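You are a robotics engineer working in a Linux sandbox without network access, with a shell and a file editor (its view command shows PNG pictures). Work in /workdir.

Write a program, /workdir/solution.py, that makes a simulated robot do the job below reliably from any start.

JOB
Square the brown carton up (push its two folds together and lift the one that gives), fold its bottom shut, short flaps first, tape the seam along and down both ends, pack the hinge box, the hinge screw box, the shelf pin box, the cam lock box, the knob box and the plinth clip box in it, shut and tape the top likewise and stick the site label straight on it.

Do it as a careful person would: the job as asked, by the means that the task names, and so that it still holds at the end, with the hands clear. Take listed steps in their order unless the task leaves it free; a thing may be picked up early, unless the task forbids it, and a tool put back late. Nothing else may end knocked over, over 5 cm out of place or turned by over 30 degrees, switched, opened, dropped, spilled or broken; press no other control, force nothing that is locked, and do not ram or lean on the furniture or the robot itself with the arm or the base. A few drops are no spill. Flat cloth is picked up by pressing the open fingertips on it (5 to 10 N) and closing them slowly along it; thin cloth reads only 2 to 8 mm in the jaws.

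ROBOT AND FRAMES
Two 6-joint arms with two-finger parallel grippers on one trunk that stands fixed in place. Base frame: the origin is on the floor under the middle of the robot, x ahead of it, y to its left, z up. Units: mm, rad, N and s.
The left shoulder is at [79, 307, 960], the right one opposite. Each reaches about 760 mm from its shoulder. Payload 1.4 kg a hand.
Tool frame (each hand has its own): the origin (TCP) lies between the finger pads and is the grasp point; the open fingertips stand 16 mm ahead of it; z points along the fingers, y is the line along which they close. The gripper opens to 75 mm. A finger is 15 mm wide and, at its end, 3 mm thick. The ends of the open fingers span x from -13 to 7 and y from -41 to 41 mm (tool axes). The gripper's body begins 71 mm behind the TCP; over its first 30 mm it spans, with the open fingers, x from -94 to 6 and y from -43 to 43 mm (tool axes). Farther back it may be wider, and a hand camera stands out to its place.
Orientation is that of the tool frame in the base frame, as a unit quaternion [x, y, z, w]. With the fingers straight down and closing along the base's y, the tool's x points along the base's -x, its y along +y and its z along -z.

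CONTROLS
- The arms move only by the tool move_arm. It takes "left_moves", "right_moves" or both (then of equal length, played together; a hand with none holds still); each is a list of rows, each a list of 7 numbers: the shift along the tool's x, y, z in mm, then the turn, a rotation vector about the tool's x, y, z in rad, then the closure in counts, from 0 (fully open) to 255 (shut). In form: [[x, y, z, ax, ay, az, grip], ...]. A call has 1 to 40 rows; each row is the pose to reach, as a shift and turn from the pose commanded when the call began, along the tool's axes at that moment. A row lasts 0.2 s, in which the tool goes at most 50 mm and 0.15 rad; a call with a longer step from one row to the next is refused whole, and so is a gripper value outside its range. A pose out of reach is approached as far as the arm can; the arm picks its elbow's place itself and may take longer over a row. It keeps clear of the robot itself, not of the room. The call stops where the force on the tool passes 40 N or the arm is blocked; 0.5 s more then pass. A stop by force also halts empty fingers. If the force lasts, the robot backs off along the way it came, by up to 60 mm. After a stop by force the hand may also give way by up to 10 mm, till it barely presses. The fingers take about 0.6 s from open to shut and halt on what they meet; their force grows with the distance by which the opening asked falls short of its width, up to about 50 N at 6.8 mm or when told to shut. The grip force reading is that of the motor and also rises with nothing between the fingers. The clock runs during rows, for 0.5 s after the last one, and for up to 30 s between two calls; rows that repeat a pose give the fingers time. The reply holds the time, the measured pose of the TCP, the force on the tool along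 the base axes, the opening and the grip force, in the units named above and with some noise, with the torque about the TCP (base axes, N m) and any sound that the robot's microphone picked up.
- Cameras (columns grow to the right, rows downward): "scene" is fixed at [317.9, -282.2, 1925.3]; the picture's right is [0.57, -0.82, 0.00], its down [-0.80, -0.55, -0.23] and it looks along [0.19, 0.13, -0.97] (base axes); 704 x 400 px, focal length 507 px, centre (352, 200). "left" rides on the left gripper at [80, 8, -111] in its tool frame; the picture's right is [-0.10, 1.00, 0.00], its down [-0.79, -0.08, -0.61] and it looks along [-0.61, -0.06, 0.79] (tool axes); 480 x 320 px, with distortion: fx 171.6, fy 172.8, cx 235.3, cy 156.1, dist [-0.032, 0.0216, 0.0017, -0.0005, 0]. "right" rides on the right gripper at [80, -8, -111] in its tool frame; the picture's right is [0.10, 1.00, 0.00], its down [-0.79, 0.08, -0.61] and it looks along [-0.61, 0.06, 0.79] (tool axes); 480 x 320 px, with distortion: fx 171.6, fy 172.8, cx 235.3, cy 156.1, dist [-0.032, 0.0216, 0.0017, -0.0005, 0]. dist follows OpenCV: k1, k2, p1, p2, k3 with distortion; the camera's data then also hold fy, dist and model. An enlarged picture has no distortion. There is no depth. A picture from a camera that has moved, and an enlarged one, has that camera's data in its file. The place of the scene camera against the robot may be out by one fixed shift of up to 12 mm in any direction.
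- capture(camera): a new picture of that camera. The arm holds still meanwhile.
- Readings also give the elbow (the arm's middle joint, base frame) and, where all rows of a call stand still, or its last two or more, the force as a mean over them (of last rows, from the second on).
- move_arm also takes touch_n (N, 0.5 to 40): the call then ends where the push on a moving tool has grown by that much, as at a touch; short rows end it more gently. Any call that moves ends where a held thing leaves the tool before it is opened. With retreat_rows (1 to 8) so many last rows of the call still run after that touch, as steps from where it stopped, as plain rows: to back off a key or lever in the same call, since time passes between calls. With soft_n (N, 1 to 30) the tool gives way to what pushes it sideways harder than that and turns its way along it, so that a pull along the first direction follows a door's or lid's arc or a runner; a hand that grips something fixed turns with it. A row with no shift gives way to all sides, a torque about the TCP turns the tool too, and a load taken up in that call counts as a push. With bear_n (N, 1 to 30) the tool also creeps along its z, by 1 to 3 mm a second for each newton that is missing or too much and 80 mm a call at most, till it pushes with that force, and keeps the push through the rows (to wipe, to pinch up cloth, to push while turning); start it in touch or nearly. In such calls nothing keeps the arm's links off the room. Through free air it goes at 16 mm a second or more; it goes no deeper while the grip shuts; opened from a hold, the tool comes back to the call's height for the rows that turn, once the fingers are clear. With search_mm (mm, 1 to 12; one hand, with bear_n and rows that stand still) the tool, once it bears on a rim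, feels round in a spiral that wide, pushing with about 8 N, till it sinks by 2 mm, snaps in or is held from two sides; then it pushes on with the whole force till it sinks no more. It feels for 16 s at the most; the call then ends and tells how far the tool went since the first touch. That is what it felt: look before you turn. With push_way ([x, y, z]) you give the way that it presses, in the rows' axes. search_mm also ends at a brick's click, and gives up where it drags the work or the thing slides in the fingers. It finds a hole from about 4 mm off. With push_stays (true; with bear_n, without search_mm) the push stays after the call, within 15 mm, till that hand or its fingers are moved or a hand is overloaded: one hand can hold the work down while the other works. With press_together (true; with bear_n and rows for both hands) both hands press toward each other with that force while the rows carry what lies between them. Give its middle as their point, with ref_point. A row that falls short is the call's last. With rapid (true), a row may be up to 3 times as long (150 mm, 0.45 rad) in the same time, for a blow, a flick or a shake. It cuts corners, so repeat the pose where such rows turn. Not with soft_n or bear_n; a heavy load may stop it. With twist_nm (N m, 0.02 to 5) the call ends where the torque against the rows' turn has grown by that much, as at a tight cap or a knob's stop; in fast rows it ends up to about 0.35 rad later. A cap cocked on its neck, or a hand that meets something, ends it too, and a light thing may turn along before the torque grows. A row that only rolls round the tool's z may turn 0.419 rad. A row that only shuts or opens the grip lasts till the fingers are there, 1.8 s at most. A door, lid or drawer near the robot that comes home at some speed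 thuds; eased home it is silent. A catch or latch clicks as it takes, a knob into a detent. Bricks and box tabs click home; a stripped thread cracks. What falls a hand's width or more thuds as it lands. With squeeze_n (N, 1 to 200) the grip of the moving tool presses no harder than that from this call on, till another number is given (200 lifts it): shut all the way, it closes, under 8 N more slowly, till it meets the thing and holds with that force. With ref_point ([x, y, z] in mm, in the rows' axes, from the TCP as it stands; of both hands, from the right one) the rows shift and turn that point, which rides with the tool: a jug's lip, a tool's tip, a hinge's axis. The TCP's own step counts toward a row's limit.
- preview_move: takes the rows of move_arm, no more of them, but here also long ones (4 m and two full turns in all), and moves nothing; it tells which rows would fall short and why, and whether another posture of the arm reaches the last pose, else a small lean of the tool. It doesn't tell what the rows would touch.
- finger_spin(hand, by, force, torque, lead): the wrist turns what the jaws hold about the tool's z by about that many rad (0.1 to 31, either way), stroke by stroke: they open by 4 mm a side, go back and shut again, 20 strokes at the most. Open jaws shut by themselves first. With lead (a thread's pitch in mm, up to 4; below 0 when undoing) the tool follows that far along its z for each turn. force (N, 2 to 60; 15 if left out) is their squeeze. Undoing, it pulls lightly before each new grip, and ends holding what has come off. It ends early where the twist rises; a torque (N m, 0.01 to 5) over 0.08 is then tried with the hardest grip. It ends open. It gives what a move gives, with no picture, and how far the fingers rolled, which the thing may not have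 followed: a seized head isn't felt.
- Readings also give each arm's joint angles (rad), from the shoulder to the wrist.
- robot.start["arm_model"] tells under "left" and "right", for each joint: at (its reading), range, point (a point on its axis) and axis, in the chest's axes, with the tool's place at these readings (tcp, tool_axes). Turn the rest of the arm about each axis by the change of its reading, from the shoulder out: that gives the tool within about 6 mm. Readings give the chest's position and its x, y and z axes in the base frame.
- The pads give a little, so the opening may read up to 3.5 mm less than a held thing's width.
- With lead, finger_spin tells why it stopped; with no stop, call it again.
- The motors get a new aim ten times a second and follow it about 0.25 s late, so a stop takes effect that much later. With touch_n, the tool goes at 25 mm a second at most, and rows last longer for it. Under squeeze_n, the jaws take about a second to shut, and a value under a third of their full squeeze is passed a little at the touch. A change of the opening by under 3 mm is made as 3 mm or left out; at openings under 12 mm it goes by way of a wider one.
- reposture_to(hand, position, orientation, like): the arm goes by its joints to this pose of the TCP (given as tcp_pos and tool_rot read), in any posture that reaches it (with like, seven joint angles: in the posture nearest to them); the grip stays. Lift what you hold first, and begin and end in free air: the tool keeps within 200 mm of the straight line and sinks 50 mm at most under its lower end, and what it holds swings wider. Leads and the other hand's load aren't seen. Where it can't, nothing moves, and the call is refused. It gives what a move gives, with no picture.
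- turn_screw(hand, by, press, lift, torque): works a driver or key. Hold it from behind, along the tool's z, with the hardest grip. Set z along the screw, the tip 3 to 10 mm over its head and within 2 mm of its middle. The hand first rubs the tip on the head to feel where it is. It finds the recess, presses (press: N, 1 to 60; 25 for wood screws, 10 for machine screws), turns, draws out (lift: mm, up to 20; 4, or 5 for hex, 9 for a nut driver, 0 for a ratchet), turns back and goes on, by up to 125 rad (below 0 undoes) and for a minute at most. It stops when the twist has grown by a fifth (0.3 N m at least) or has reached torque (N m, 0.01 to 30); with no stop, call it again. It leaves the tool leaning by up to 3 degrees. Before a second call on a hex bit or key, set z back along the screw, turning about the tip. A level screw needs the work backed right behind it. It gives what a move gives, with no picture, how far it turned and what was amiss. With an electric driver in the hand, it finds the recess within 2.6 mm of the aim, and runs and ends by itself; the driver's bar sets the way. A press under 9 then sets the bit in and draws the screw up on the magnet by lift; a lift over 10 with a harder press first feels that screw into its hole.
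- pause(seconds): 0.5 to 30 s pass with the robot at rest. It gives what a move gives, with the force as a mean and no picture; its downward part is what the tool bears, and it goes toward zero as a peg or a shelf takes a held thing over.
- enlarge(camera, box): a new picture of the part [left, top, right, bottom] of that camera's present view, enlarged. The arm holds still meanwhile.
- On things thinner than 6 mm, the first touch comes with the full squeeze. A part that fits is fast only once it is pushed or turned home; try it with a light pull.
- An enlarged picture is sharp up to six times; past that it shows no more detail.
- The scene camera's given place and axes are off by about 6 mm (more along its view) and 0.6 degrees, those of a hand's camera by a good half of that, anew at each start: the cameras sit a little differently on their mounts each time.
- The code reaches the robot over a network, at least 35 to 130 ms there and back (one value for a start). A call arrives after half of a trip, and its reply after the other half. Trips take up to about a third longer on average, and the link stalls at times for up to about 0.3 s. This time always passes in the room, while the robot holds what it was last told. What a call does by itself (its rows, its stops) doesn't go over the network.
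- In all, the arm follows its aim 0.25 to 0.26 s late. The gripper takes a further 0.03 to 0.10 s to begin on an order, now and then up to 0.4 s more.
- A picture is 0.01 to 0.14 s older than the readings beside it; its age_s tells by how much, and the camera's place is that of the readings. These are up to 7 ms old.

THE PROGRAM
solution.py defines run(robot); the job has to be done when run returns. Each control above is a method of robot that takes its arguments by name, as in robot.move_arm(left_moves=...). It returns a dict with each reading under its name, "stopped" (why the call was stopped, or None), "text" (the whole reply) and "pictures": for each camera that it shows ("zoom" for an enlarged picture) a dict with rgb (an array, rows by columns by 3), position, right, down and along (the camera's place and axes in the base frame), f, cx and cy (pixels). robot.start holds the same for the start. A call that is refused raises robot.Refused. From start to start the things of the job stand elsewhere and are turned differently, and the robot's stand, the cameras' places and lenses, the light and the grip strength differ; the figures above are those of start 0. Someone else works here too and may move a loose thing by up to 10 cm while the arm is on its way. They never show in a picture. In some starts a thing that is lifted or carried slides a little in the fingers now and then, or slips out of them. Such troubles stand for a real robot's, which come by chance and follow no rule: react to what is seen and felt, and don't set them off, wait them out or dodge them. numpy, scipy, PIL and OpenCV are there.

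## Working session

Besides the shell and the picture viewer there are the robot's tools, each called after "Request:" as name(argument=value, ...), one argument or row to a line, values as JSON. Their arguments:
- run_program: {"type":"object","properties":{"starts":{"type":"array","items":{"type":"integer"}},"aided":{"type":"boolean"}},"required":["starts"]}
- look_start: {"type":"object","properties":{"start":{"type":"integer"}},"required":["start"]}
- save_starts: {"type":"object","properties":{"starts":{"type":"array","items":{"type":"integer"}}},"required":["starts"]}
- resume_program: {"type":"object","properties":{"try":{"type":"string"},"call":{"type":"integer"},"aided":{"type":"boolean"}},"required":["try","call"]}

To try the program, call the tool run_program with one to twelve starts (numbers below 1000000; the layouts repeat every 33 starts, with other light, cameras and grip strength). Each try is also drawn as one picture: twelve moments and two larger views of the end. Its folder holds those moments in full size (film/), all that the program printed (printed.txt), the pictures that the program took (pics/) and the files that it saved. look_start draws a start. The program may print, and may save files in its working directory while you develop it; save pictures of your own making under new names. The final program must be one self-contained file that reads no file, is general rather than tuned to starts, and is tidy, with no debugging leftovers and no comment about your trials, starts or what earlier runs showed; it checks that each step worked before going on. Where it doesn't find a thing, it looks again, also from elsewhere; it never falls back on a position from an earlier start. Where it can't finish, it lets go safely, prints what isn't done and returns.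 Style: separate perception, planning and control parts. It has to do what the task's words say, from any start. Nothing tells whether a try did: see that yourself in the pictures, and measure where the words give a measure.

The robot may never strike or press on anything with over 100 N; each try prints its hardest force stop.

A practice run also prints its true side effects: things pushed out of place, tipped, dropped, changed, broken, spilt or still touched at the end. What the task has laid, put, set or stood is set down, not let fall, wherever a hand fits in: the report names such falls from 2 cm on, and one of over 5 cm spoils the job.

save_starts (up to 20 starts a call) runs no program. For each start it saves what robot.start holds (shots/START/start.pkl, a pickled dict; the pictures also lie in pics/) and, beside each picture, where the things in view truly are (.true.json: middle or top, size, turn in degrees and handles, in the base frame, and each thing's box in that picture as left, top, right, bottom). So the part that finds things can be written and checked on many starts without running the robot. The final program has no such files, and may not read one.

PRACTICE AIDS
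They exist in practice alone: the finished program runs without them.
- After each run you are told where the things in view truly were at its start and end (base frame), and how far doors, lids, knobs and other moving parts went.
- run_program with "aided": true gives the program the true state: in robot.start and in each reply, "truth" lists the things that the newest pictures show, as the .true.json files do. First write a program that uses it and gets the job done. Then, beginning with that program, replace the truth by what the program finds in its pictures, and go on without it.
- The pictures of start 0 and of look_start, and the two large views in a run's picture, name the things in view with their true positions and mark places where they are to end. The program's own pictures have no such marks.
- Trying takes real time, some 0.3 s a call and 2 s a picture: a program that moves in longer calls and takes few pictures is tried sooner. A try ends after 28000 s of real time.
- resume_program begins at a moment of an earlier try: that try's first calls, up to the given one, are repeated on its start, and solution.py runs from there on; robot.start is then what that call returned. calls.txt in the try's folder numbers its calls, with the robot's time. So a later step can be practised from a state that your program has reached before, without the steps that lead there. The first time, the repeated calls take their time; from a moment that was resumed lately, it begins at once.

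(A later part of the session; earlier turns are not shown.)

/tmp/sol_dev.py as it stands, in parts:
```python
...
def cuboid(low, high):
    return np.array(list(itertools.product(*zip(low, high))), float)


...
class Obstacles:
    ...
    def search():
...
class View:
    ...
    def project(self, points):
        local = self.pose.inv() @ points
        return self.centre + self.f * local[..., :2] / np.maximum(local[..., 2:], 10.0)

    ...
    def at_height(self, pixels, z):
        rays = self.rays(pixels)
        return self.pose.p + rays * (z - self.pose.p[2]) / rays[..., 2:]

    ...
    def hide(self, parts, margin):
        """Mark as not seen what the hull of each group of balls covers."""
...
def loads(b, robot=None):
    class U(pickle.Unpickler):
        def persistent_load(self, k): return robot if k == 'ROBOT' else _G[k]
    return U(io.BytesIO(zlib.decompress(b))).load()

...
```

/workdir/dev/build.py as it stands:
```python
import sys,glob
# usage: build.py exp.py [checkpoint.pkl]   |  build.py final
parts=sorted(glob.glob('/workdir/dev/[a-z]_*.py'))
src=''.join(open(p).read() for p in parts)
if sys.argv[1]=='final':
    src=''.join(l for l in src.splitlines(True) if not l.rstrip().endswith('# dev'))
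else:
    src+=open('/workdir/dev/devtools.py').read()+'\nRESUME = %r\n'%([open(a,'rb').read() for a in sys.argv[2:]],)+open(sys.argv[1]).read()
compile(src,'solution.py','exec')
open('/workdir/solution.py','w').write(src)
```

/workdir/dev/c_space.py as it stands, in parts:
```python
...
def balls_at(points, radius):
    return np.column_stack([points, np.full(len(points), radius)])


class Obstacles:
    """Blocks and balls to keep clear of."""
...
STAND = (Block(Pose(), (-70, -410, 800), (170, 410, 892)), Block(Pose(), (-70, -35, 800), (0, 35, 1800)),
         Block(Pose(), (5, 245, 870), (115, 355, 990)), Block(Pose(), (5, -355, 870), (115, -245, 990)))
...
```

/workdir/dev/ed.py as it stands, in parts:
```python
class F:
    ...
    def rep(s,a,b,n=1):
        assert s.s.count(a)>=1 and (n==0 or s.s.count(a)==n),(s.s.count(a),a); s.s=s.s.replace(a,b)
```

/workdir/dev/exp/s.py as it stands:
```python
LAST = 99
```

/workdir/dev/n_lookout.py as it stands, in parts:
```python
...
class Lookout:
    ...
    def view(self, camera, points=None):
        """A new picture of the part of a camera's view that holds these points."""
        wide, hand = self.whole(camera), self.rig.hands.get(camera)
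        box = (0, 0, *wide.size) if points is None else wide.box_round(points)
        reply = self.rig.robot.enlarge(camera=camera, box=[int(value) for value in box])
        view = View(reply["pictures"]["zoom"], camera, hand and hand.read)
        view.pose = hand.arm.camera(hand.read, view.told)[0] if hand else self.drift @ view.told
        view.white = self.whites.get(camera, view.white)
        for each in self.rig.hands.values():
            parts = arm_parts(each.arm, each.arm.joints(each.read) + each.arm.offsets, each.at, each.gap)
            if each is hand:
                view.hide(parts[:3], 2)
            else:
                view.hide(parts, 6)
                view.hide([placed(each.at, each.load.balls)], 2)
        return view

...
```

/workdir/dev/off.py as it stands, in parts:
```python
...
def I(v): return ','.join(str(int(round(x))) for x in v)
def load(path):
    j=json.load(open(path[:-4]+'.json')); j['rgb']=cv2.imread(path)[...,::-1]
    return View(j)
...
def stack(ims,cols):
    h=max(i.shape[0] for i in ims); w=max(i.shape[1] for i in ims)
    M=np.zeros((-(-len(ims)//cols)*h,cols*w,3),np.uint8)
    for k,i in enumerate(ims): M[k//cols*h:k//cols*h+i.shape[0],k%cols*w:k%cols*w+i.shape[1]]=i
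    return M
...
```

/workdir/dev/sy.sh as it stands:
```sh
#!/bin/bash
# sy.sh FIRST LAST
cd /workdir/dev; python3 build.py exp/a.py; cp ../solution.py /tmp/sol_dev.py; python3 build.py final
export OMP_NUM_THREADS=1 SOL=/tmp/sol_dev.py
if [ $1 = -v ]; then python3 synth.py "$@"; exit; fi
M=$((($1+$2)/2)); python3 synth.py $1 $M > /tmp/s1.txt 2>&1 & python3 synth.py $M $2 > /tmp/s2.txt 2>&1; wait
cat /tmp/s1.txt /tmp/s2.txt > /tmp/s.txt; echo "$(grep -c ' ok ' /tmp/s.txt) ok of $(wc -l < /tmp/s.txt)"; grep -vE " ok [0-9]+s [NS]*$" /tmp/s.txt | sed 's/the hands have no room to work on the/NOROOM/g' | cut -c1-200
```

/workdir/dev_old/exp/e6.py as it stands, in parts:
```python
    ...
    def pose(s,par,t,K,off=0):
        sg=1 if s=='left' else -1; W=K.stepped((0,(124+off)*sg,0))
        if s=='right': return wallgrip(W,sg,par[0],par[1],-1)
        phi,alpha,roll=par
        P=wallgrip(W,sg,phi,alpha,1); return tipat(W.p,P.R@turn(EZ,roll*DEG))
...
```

```bash
cd /workdir/dev; grep -n "BEAM\|STAND" [a-z]_*.py; sed -n '/^class View/,/^def search_shape/p' d_vision.py; sed -n '/^def fit_shape/,$p' d_vision.py | head -70
```

```text
c_space.py:73:STAND = (Block(Pose(), (-70, -410, 800), (170, 410, 892)), Block(Pose(), (-70, -35, 800), (0, 35, 1800)),
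c_space.py:75:BEAM = Obstacles(STAND[:1])
c_space.py:145:    gap = BEAM.gaps(placed(aim, HAND_BALLS)).min()
c_space.py:146:    return gap if gap > 40 or arm.room(aim) < 0 else BEAM.gaps(placed(arm.reading(aim), HAND_BALLS)).min()
e_things.py:474:        blocks = [Block(table, (170, -1100, -60), (1100, 700, 0 if self.surveyed else 95)), *STAND]
n_lookout.py:140:        if Obstacles(STAND[1:2], taken).gaps(hand.balls()).min() < 35 and not self.watch(hand, point, taken):
p_skills.py:552:            log('   roller', row, 'arms', round(Obstacles(STAND[:1], self.left.balls()).gaps(self.right.balls()[:-14]).min()), round(Obstacles(STAND[:1], self.left.balls()).gaps(self.right.balls()[-14:]).min()), I(error), 'trim', I(trim), 'push', stroke.frame.R.T @ self.right.push(stroke.grasp.inv() @ Gun.ROLLER))  # dev
class View:
    """A picture with its camera; white is the colour that the table has in it."""

    def __init__(self, picture, camera="scene", read=None):
        self.camera, self.read = camera, read
        self.rgb = np.ascontiguousarray(picture["rgb"], np.uint8)
        axes = np.column_stack([picture["right"], picture["down"], picture["along"]])
        self.pose = self.told = Pose(picture["position"], Rotation.from_matrix(axes).as_matrix())
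        self.f = vec(picture["f"], picture.get("fy", picture["f"]))
        self.centre = vec(picture["cx"], picture["cy"]) - 0.5
        self.size = vec(self.rgb.shape[1], self.rgb.shape[0])
        self.white = vec(150, 150, 150)
        self.hidden = np.zeros(self.rgb.shape[:2], np.float32)

    def project(self, points):
        local = self.pose.inv() @ points
        return self.centre + self.f * local[..., :2] / np.maximum(local[..., 2:], 10.0)

    def mm_per_pixel(self, points):
        return np.maximum((points - self.pose.p) @ self.pose.R[:, 2], 10.0) / self.f[0]

    def sees(self, point):
        return (self.pose.inv() @ point)[2] > 60 and sample(self.hidden, [[self.project(point)]], 1.0)[0, 0] < 0.5

    def rays(self, pixels):
        flat = (np.asarray(pixels, float) - self.centre) / self.f
        return np.concatenate([flat, np.ones(flat.shape[:-1] + (1,))], -1) @ self.pose.R.T

    def at_height(self, pixels, z):
        rays = self.rays(pixels)
        return self.pose.p + rays * (z - self.pose.p[2]) / rays[..., 2:]

    def box_round(self, points):
        """The part of the picture, in its own proportions, that holds these points."""
        pixels = self.project(np.asarray(points, float))
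        low, high = np.clip(pixels.min(0), 0, self.size), np.clip(pixels.max(0), 0, self.size)
        half = self.size / 2 * float(np.clip(((high - low) / self.size).max(), 1 / 6, 1))
        middle = np.clip((low + high) / 2, half, self.size - half)
        return np.concatenate([middle - half, middle + half]).round()

    def hide(self, parts, margin):
        """Mark as not seen what the hull of each group of balls covers."""
        for balls in parts:
            ahead = balls[(self.pose.inv() @ balls[:, :3])[:, 2] > balls[:, 3]]
            rims = [Pose.aimed(ball[:3], ball[:3] - self.pose.p, self.pose.R[:, 0]) @ ring(ball[3] + margin)
                    for ball in ahead]
            if rims:
                fill_hull(self.hidden, self.project(np.vstack(rims)))

    def tone(self):
        """Redness, blueness and lightness against the table."""
        logs = np.log((cv2.GaussianBlur(self.rgb.astype(np.float32), (0, 0), 0.7) + 8) / np.float32(self.white + 8))
        return logs[..., 0] - logs[..., 1], logs[..., 2] - logs[..., 1], logs[..., 1]

    def likeness(self, *colours):
        """From 0 to 1: how much each pixel looks like one of these colours."""
        red, blue, light = self.tone
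        found = []
        for colour in colours:
            grey = ramp(np.hypot(red, blue), 0.2, 0.1)
            if colour == "black":
                found.append(grey * ramp(light, -0.5, -0.9))
            elif colour == "white":
                found.append(grey * ramp(light, 0.0, 0.25))
            else:
                against = (red + 1j * blue) / complex(*COLOURS[colour])
                found.append(ramp(against.real, 0.25, 0.75) * ramp(against.real, 1.9, 1.5)
                             * ramp(np.abs(np.angle(against)), 0.4, 0.2))
        return np.max(found, 0).astype(np.float32)


COLOURS = {"brown": (0.19, -0.26), "blue": (-0.2, 0.34), "red": (0.69, -0.06), "yellow": (0.165, -0.83),
           "green": (-0.245, -0.235), "orange": (0.54, -0.44), "amber": (0.385, -0.67), "scarlet": (0.94, -0.08)}


def ramp(values, none, full):
    return np.clip((values - none) / (full - none), 0, 1)


def fill_hull(image, pixels, value=1.0):
    corners = np.clip(np.round(pixels * 8), -1e5, 1e5).astype(np.int32)
    cv2.fillConvexPoly(image, cv2.convexHull(corners), value, shift=3)


def sample(image, pixels, outside=0.0):
    """The image's values at a table of pixel places."""
    image, pixels = np.asarray(image, np.float32), np.asarray(pixels, np.float32)
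    return cv2.remap(image, pixels[..., 0], pixels[..., 1], cv2.INTER_LINEAR, borderValue=outside)


def plane_grid(frame, half, step):
    """Points of a frame's xy plane: rows follow y and columns x."""
    x, y = np.meshgrid(*(np.arange(-round(h / step), round(h / step) + 1) * step for h in half))
    return frame @ np.stack([x, y, np.zeros_like(x)], -1)


def layers(solids):
    """Convex solids cut into a few level layers: the height of each, and the outlines in it."""
    clouds = [np.vstack([(solid[:, None] * share + solid * (1 - share)).reshape(-1, 3) for share in (0, 0.2, 0.4)])
              for solid in solids]
    low, high = np.vstack(solids)[:, 2].min() - 0.1, np.vstack(solids)[:, 2].max() + 0.1
    bounds = np.linspace(low, high, 1 + int(np.clip((high - low) / 12, 1, 6)))
    for bottom, top in zip(bounds, bounds[1:]):
        parts = [cloud[(cloud[:, 2] >= bottom) & (cloud[:, 2] <= top), :2] for cloud in clouds]
        yield (bottom + top) / 2, [cv2.convexHull(part.astype(np.float32))[:, 0] for part in parts if len(part)]


def search_shape(sights, solids, centre, half, yaws, step):
def fit_shape(sights, solids_of, values, leeway, reaches=(10, 5, 3), spacing=8.0):
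    """Adjust a shape's values till its outline lies on the evidence in each (view, evidence) pair.

    The fit tells the share of the visible outline that agrees, and how well each value is known.
    """
    start = values = np.array(values, float)
    leeway = np.array(leeway, float)
    for reach in reaches:
        solids = solids_of(values)
        marks = [Marks(view, evidence, solids, reach, spacing) for view, evidence in sights]

        def misses(trial):
            corners = np.vstack(solids_of(trial))
            return np.concatenate([mark.misses(corners) for mark in marks])

        missed = misses(values)
        slopes = np.column_stack([misses(values + nudge) - missed for nudge in np.diag(leeway) / 100]) * 100
        step, knowledge = robust_step(slopes, missed, (values - start) / leeway, max(1.0, reach / 4))
        values = values + step * leeway
    agreeing = np.sum(np.abs(misses(values)) < 2.5) / max(sum(len(mark.strong) for mark in marks), 12)
    return Fit(values, agreeing, np.sqrt(np.diag(np.linalg.inv(knowledge))) * leeway)


def robust_step(slopes, misses, strays, tolerance):
    """The step that removes the misses, outliers aside, and keeps the values near their prior."""
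    step = np.zeros(len(strays))
    for widening in (4, 2, 1, 1):
        weights = 0.25 / (1 + ((misses + slopes @ step) / (tolerance * widening)) ** 2)
        knowledge = slopes.T @ (slopes * weights[:, None]) + np.eye(len(step))
        step = -np.linalg.solve(knowledge, slopes.T @ (weights * misses) + strays)
    return step, knowledge
```

```bash
cd /workdir/dev; cat > /tmp/t.py <<'EOF'
exec(open('/workdir/dev/off.py').read())
ims=[]
for run in ('127_start117','127_start116','123_start114','127_start115'):
    n,job=loads(open(f'/workdir/runs/{run}/cp_01.pkl','rb').read())
    v=load(f'/workdir/runs/{run}/pics/000_scene.png'); v.pose=job.eyes.drift@v.told
    im=v.rgb[...,::-1].copy()
    for b in [BEAM]:
        c=b.pose@cuboid(-b.half,b.half); p=v.project(c)
        cv2.polylines(im,[cv2.convexHull(p.round().astype(np.int32))],True,(0,255,0),1)
    ims.append(im)
cv2.imwrite('/tmp/m.png',stack(ims,2))
EOF
OMP_NUM_THREADS=1 python3 /tmp/t.py
```

```text
Traceback (most recent call last):
  File "/tmp/t.py", line 8, in <module>
    c=b.pose@cuboid(-b.half,b.half); p=v.project(c)
      ^^^^^^
AttributeError: 'Obstacles' object has no attribute 'pose'
```

View /tmp/m.png

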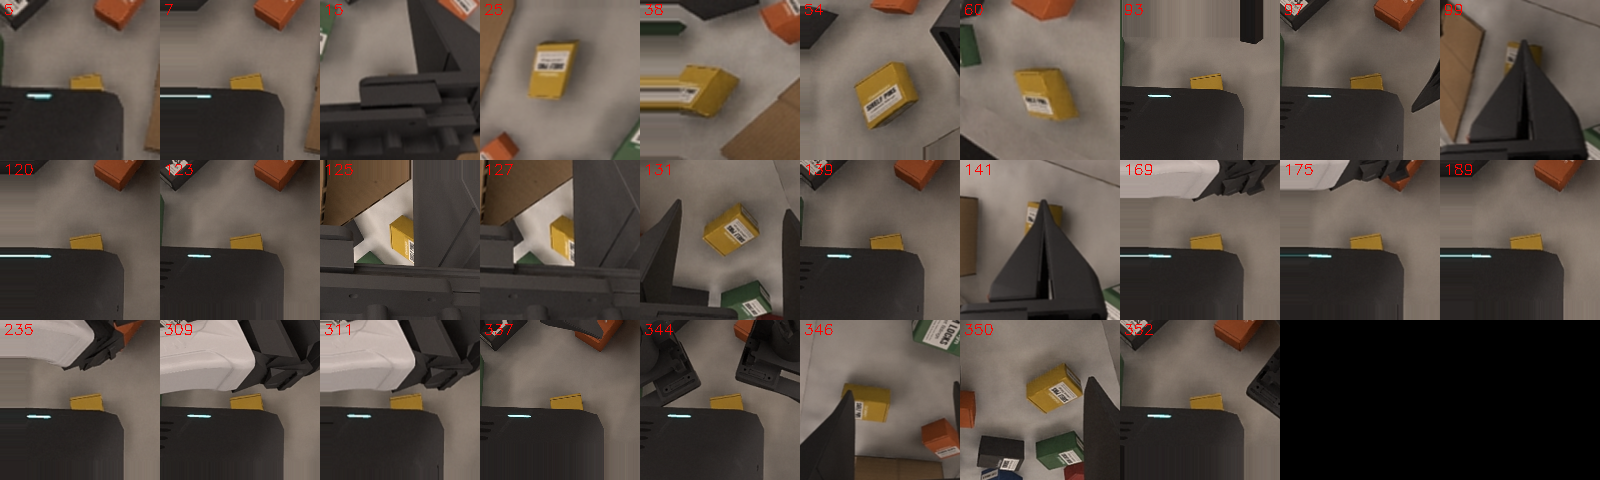

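```bash
cd /workdir/dev; sed -i 's/for b in \[BEAM\]/for b in STAND/' /tmp/t.py; sed -n 70,76p c_space.py; OMP_NUM_THREADS=1 python3 /tmp/t.py
```

```text
        return gaps - balls[:, 3]


STAND = (Block(Pose(), (-70, -410, 800), (170, 410, 892)), Block(Pose(), (-70, -35, 800), (0, 35, 1800)),
         Block(Pose(), (5, 245, 870), (115, 355, 990)), Block(Pose(), (5, -355, 870), (115, -245, 990)))
BEAM = Obstacles(STAND[:1])
```

View /tmp/m.png

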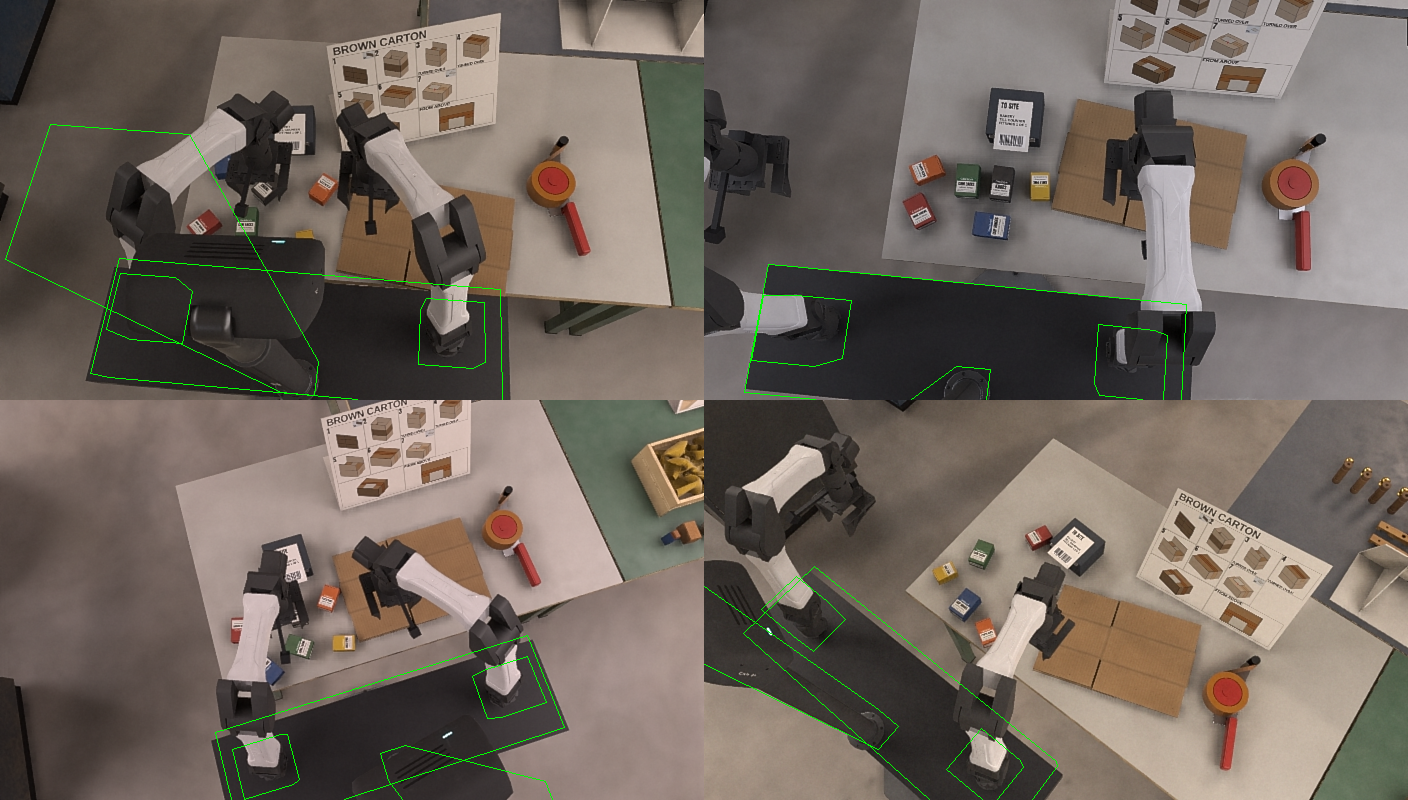

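```bash
cd /workdir/dev; cat > /tmp/t.py <<'EOF'
exec(open('/workdir/dev/off.py').read())
import re
S={}
for f in sorted(glob.glob('/workdir/runs/*/pics/000_scene.png'))+glob.glob('/workdir/shots/*/pics/000_scene.png'):
    s=int(re.search(r'(?:start|shots/)(\d+)',f).group(1))
    if s not in S: S[s]=f
rows=[]
for s,f in S.items():
    j=json.load(open(f[:-4]+'.json')); rows.append((*j['position'],s))
rows.sort()
print(len(rows)); print(' | '.join(f'{int(r[3])}({int(r[3])%33}): {I(r[:3])}' for r in rows[:30]))
R=np.array(rows); print(R.min(0),R.max(0))
ims=[]
for r in rows[:9]:
    im=cv2.imread(S[r[3]]); cv2.putText(im,str(r[3]),(3,20),0,.7,(0,0,255),2); ims.append(im)
cv2.imwrite('/tmp/m.png',stack(ims,3)); pickle.dump(S,open('/tmp/S.pkl','wb'))
EOF
OMP_NUM_THREADS=1 python3 /tmp/t.py
```

```text
117
117(18): -133,-133,2055 | 9(9): -119,-901,1425 | 22(22): -88,-76,2193 | 51(18): -79,-208,2071 | 75(9): -59,-542,2144 | 88(22): -54,-257,2125 | 28(28): -49,-152,2151 | 70(4): -7,50,2157 | 90(24): -3,-134,2164 | 35(2): 3,-300,2189 | 42(9): 23,-32,1924 | 128(29): 25,-127,1865 | 33(0): 29,-346,2205 | 79(13): 36,-104,1779 | 115(16): 37,-517,2207 | 30(30): 40,-1006,1740 | 32(32): 42,73,1755 | 72(6): 42,-469,2096 | 39(6): 46,-382,2121 | 50(17): 46,-528,2189 | 24(24): 48,-403,2128 | 52(19): 51,-1370,2042 | 13(13): 53,-167,2153 | 18(18): 54,-8,1750 | 112(13): 57,-8,1777 | 46(13): 60,-217,1785 | 84(18): 62,-97,1756 | 5(5): 70,-522,2147 | 12(12): 75,170,2193 | 114(15): 75,77,2180
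[ -132.8 -1369.9  1366.4     0. ] [ 395.5  744.2 2246.7  128. ]
```

View /tmp/m.png

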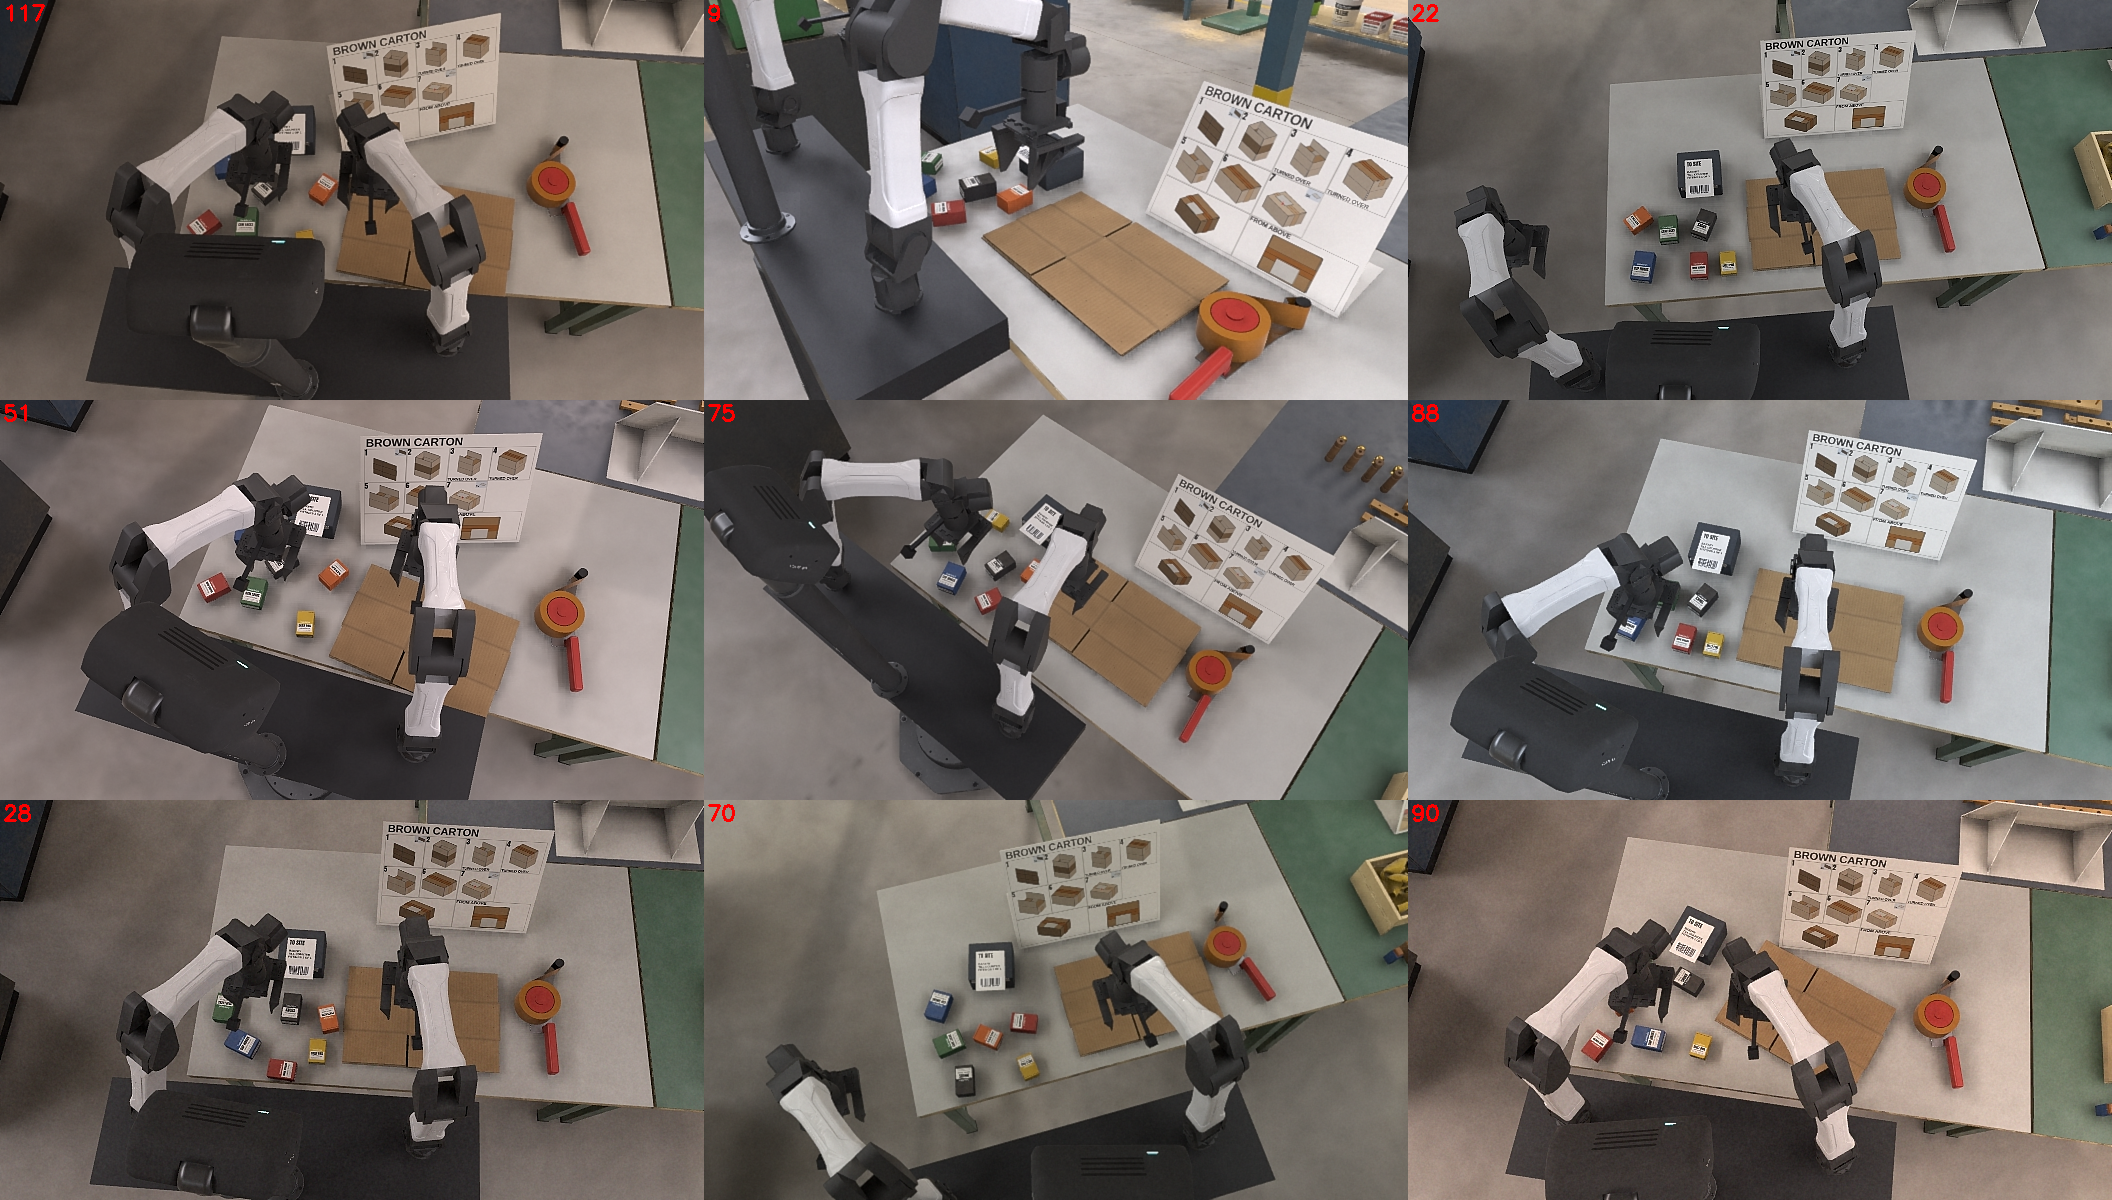

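```bash
cd /workdir/dev; cat > /tmp/t.py <<'EOF'
exec(open('/workdir/dev/off.py').read())
S=pickle.load(open('/tmp/S.pkl','rb'))
px={117:(278,241),22:(315,327),51:(242,264),75:(107,124),88:(193,307),28:(264,312),70:(448,352),90:(262,323)}
V={s:load(S[s]) for s in (*px,9)}
from scipy.optimize import least_squares
r=least_squares(lambda p: np.concatenate([V[s].project(p)-px[s] for s in px]),vec(0,0,1500)); print(r.x,r.fun)
z=r.x[2]
for p in ((135,234),(318,237),(326,275),(308,338),(128,330)): print(p,V[117].at_height(p,z),V[117].at_height(p,z-60))
ims=[]
HEAD=cuboid((-60,-112,z-85),(r.x[0]+6,112,z+3))
for s,v in V.items():
    im=v.rgb[...,::-1].copy()
    for c in (HEAD,cuboid((-70, -410, 800), (170, 410, 892))):
        cv2.polylines(im,[cv2.convexHull(v.project(c).round().astype(np.int32))],True,(0,255,0),1)
    ims.append(im)
cv2.imwrite('/tmp/m.png',cv2.resize(stack(ims,3),None,fx=.7,fy=.7,interpolation=cv2.INTER_AREA))
EOF
OMP_NUM_THREADS=1 python3 /tmp/t.py
```

```text
[  27.6  -51.1 1521.3] [  5.7   6.4   7.5   5.1  -8.2 -14.8  -8.7   7.7  -6.1 -10.6   2.8  -0.6 -18.2  -4.5  21.2  13.5]
(135, 234) [  29.6  102.4 1521.3] [  47.8  128.9 1461.3]
(318, 237) [  41.4  -84.6 1521.3] [  61.   -79.2 1461.3]
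(326, 275) [   2.6  -96.7 1521.3] [  17.8  -92.6 1461.3]
(308, 338) [ -59.8  -85.6 1521.3] [ -51.6  -80.3 1461.3]
(128, 330) [ -66.3   86.9 1521.3] [ -58.8  111.6 1461.3]
```

View /tmp/m.png

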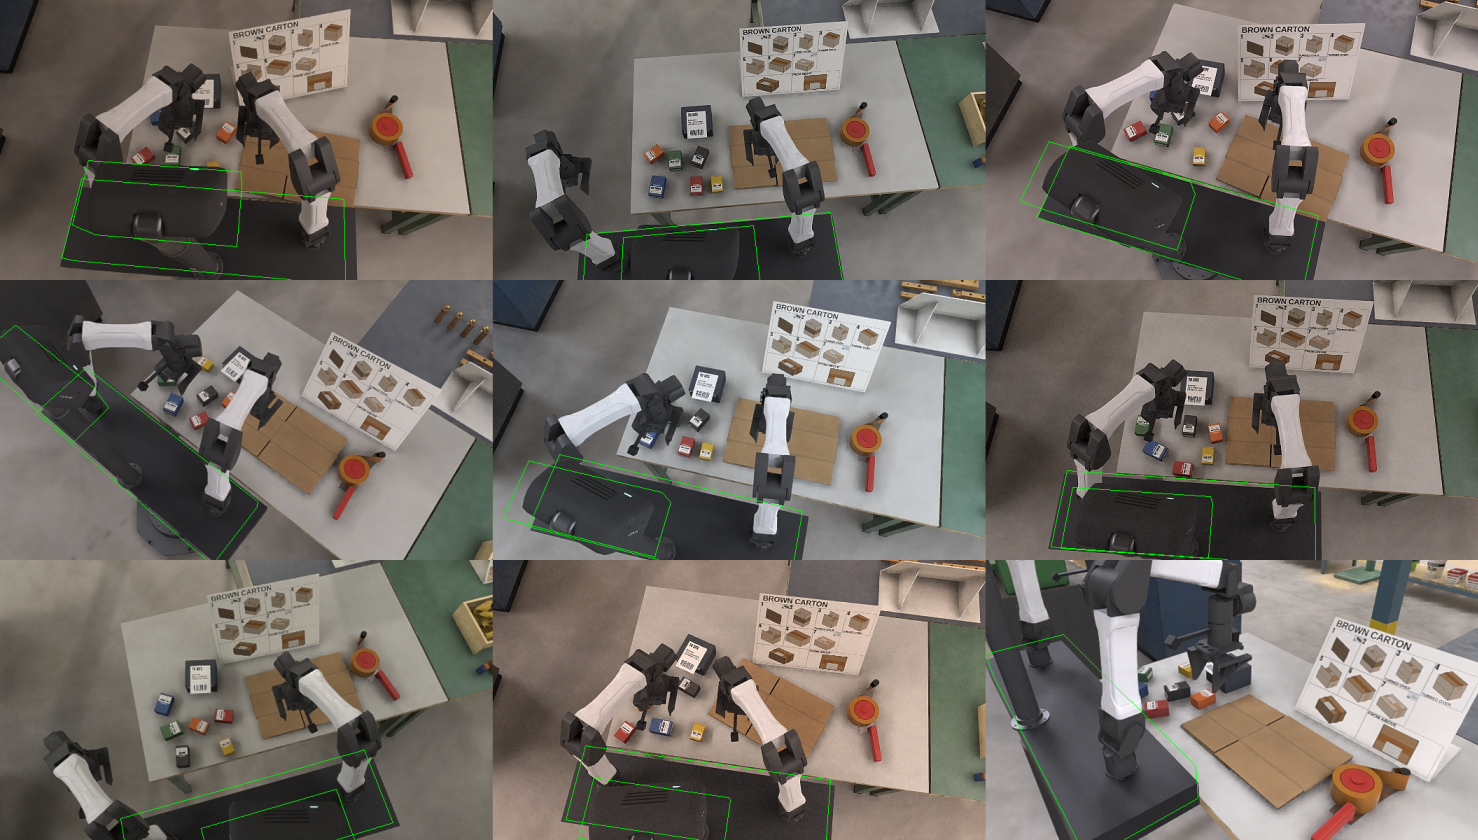

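```bash
cd /workdir/dev; grep -n "def balls_at" -A4 [a-z]_*.py; grep -n "def cuboid" -A4 a_geometry.py; cat > /tmp/e.py <<'EOF'
exec(open('/workdir/dev/ed.py').read())
with F('c_space.py') as f:
    f.rep("""BEAM = Obstacles(STAND[:1])
""","""BEAM = Obstacles(STAND[:1])
HEAD_BALLS = balls_at(cuboid((-40, -92, 1455), (15, 92, 1505)), 25)
""")
with F('n_lookout.py') as f:
    f.rep("""        view.white = self.whites.get(camera, view.white)
""","""        view.white = self.whites.get(camera, view.white)
        view.hide([HEAD_BALLS], 6)
""")
EOF
python3 /tmp/e.py; ./sy.sh 0 33; python3 build.py exp/s.py
```

```text
c_space.py:52:def balls_at(points, radius):
c_space.py-53-    return np.column_stack([points, np.full(len(points), radius)])
c_space.py-54-
c_space.py-55-
c_space.py-56-class Obstacles:
139:def cuboid(low, high):
140-    return np.array(list(itertools.product(*zip(low, high))), float)
30 ok of 30
```

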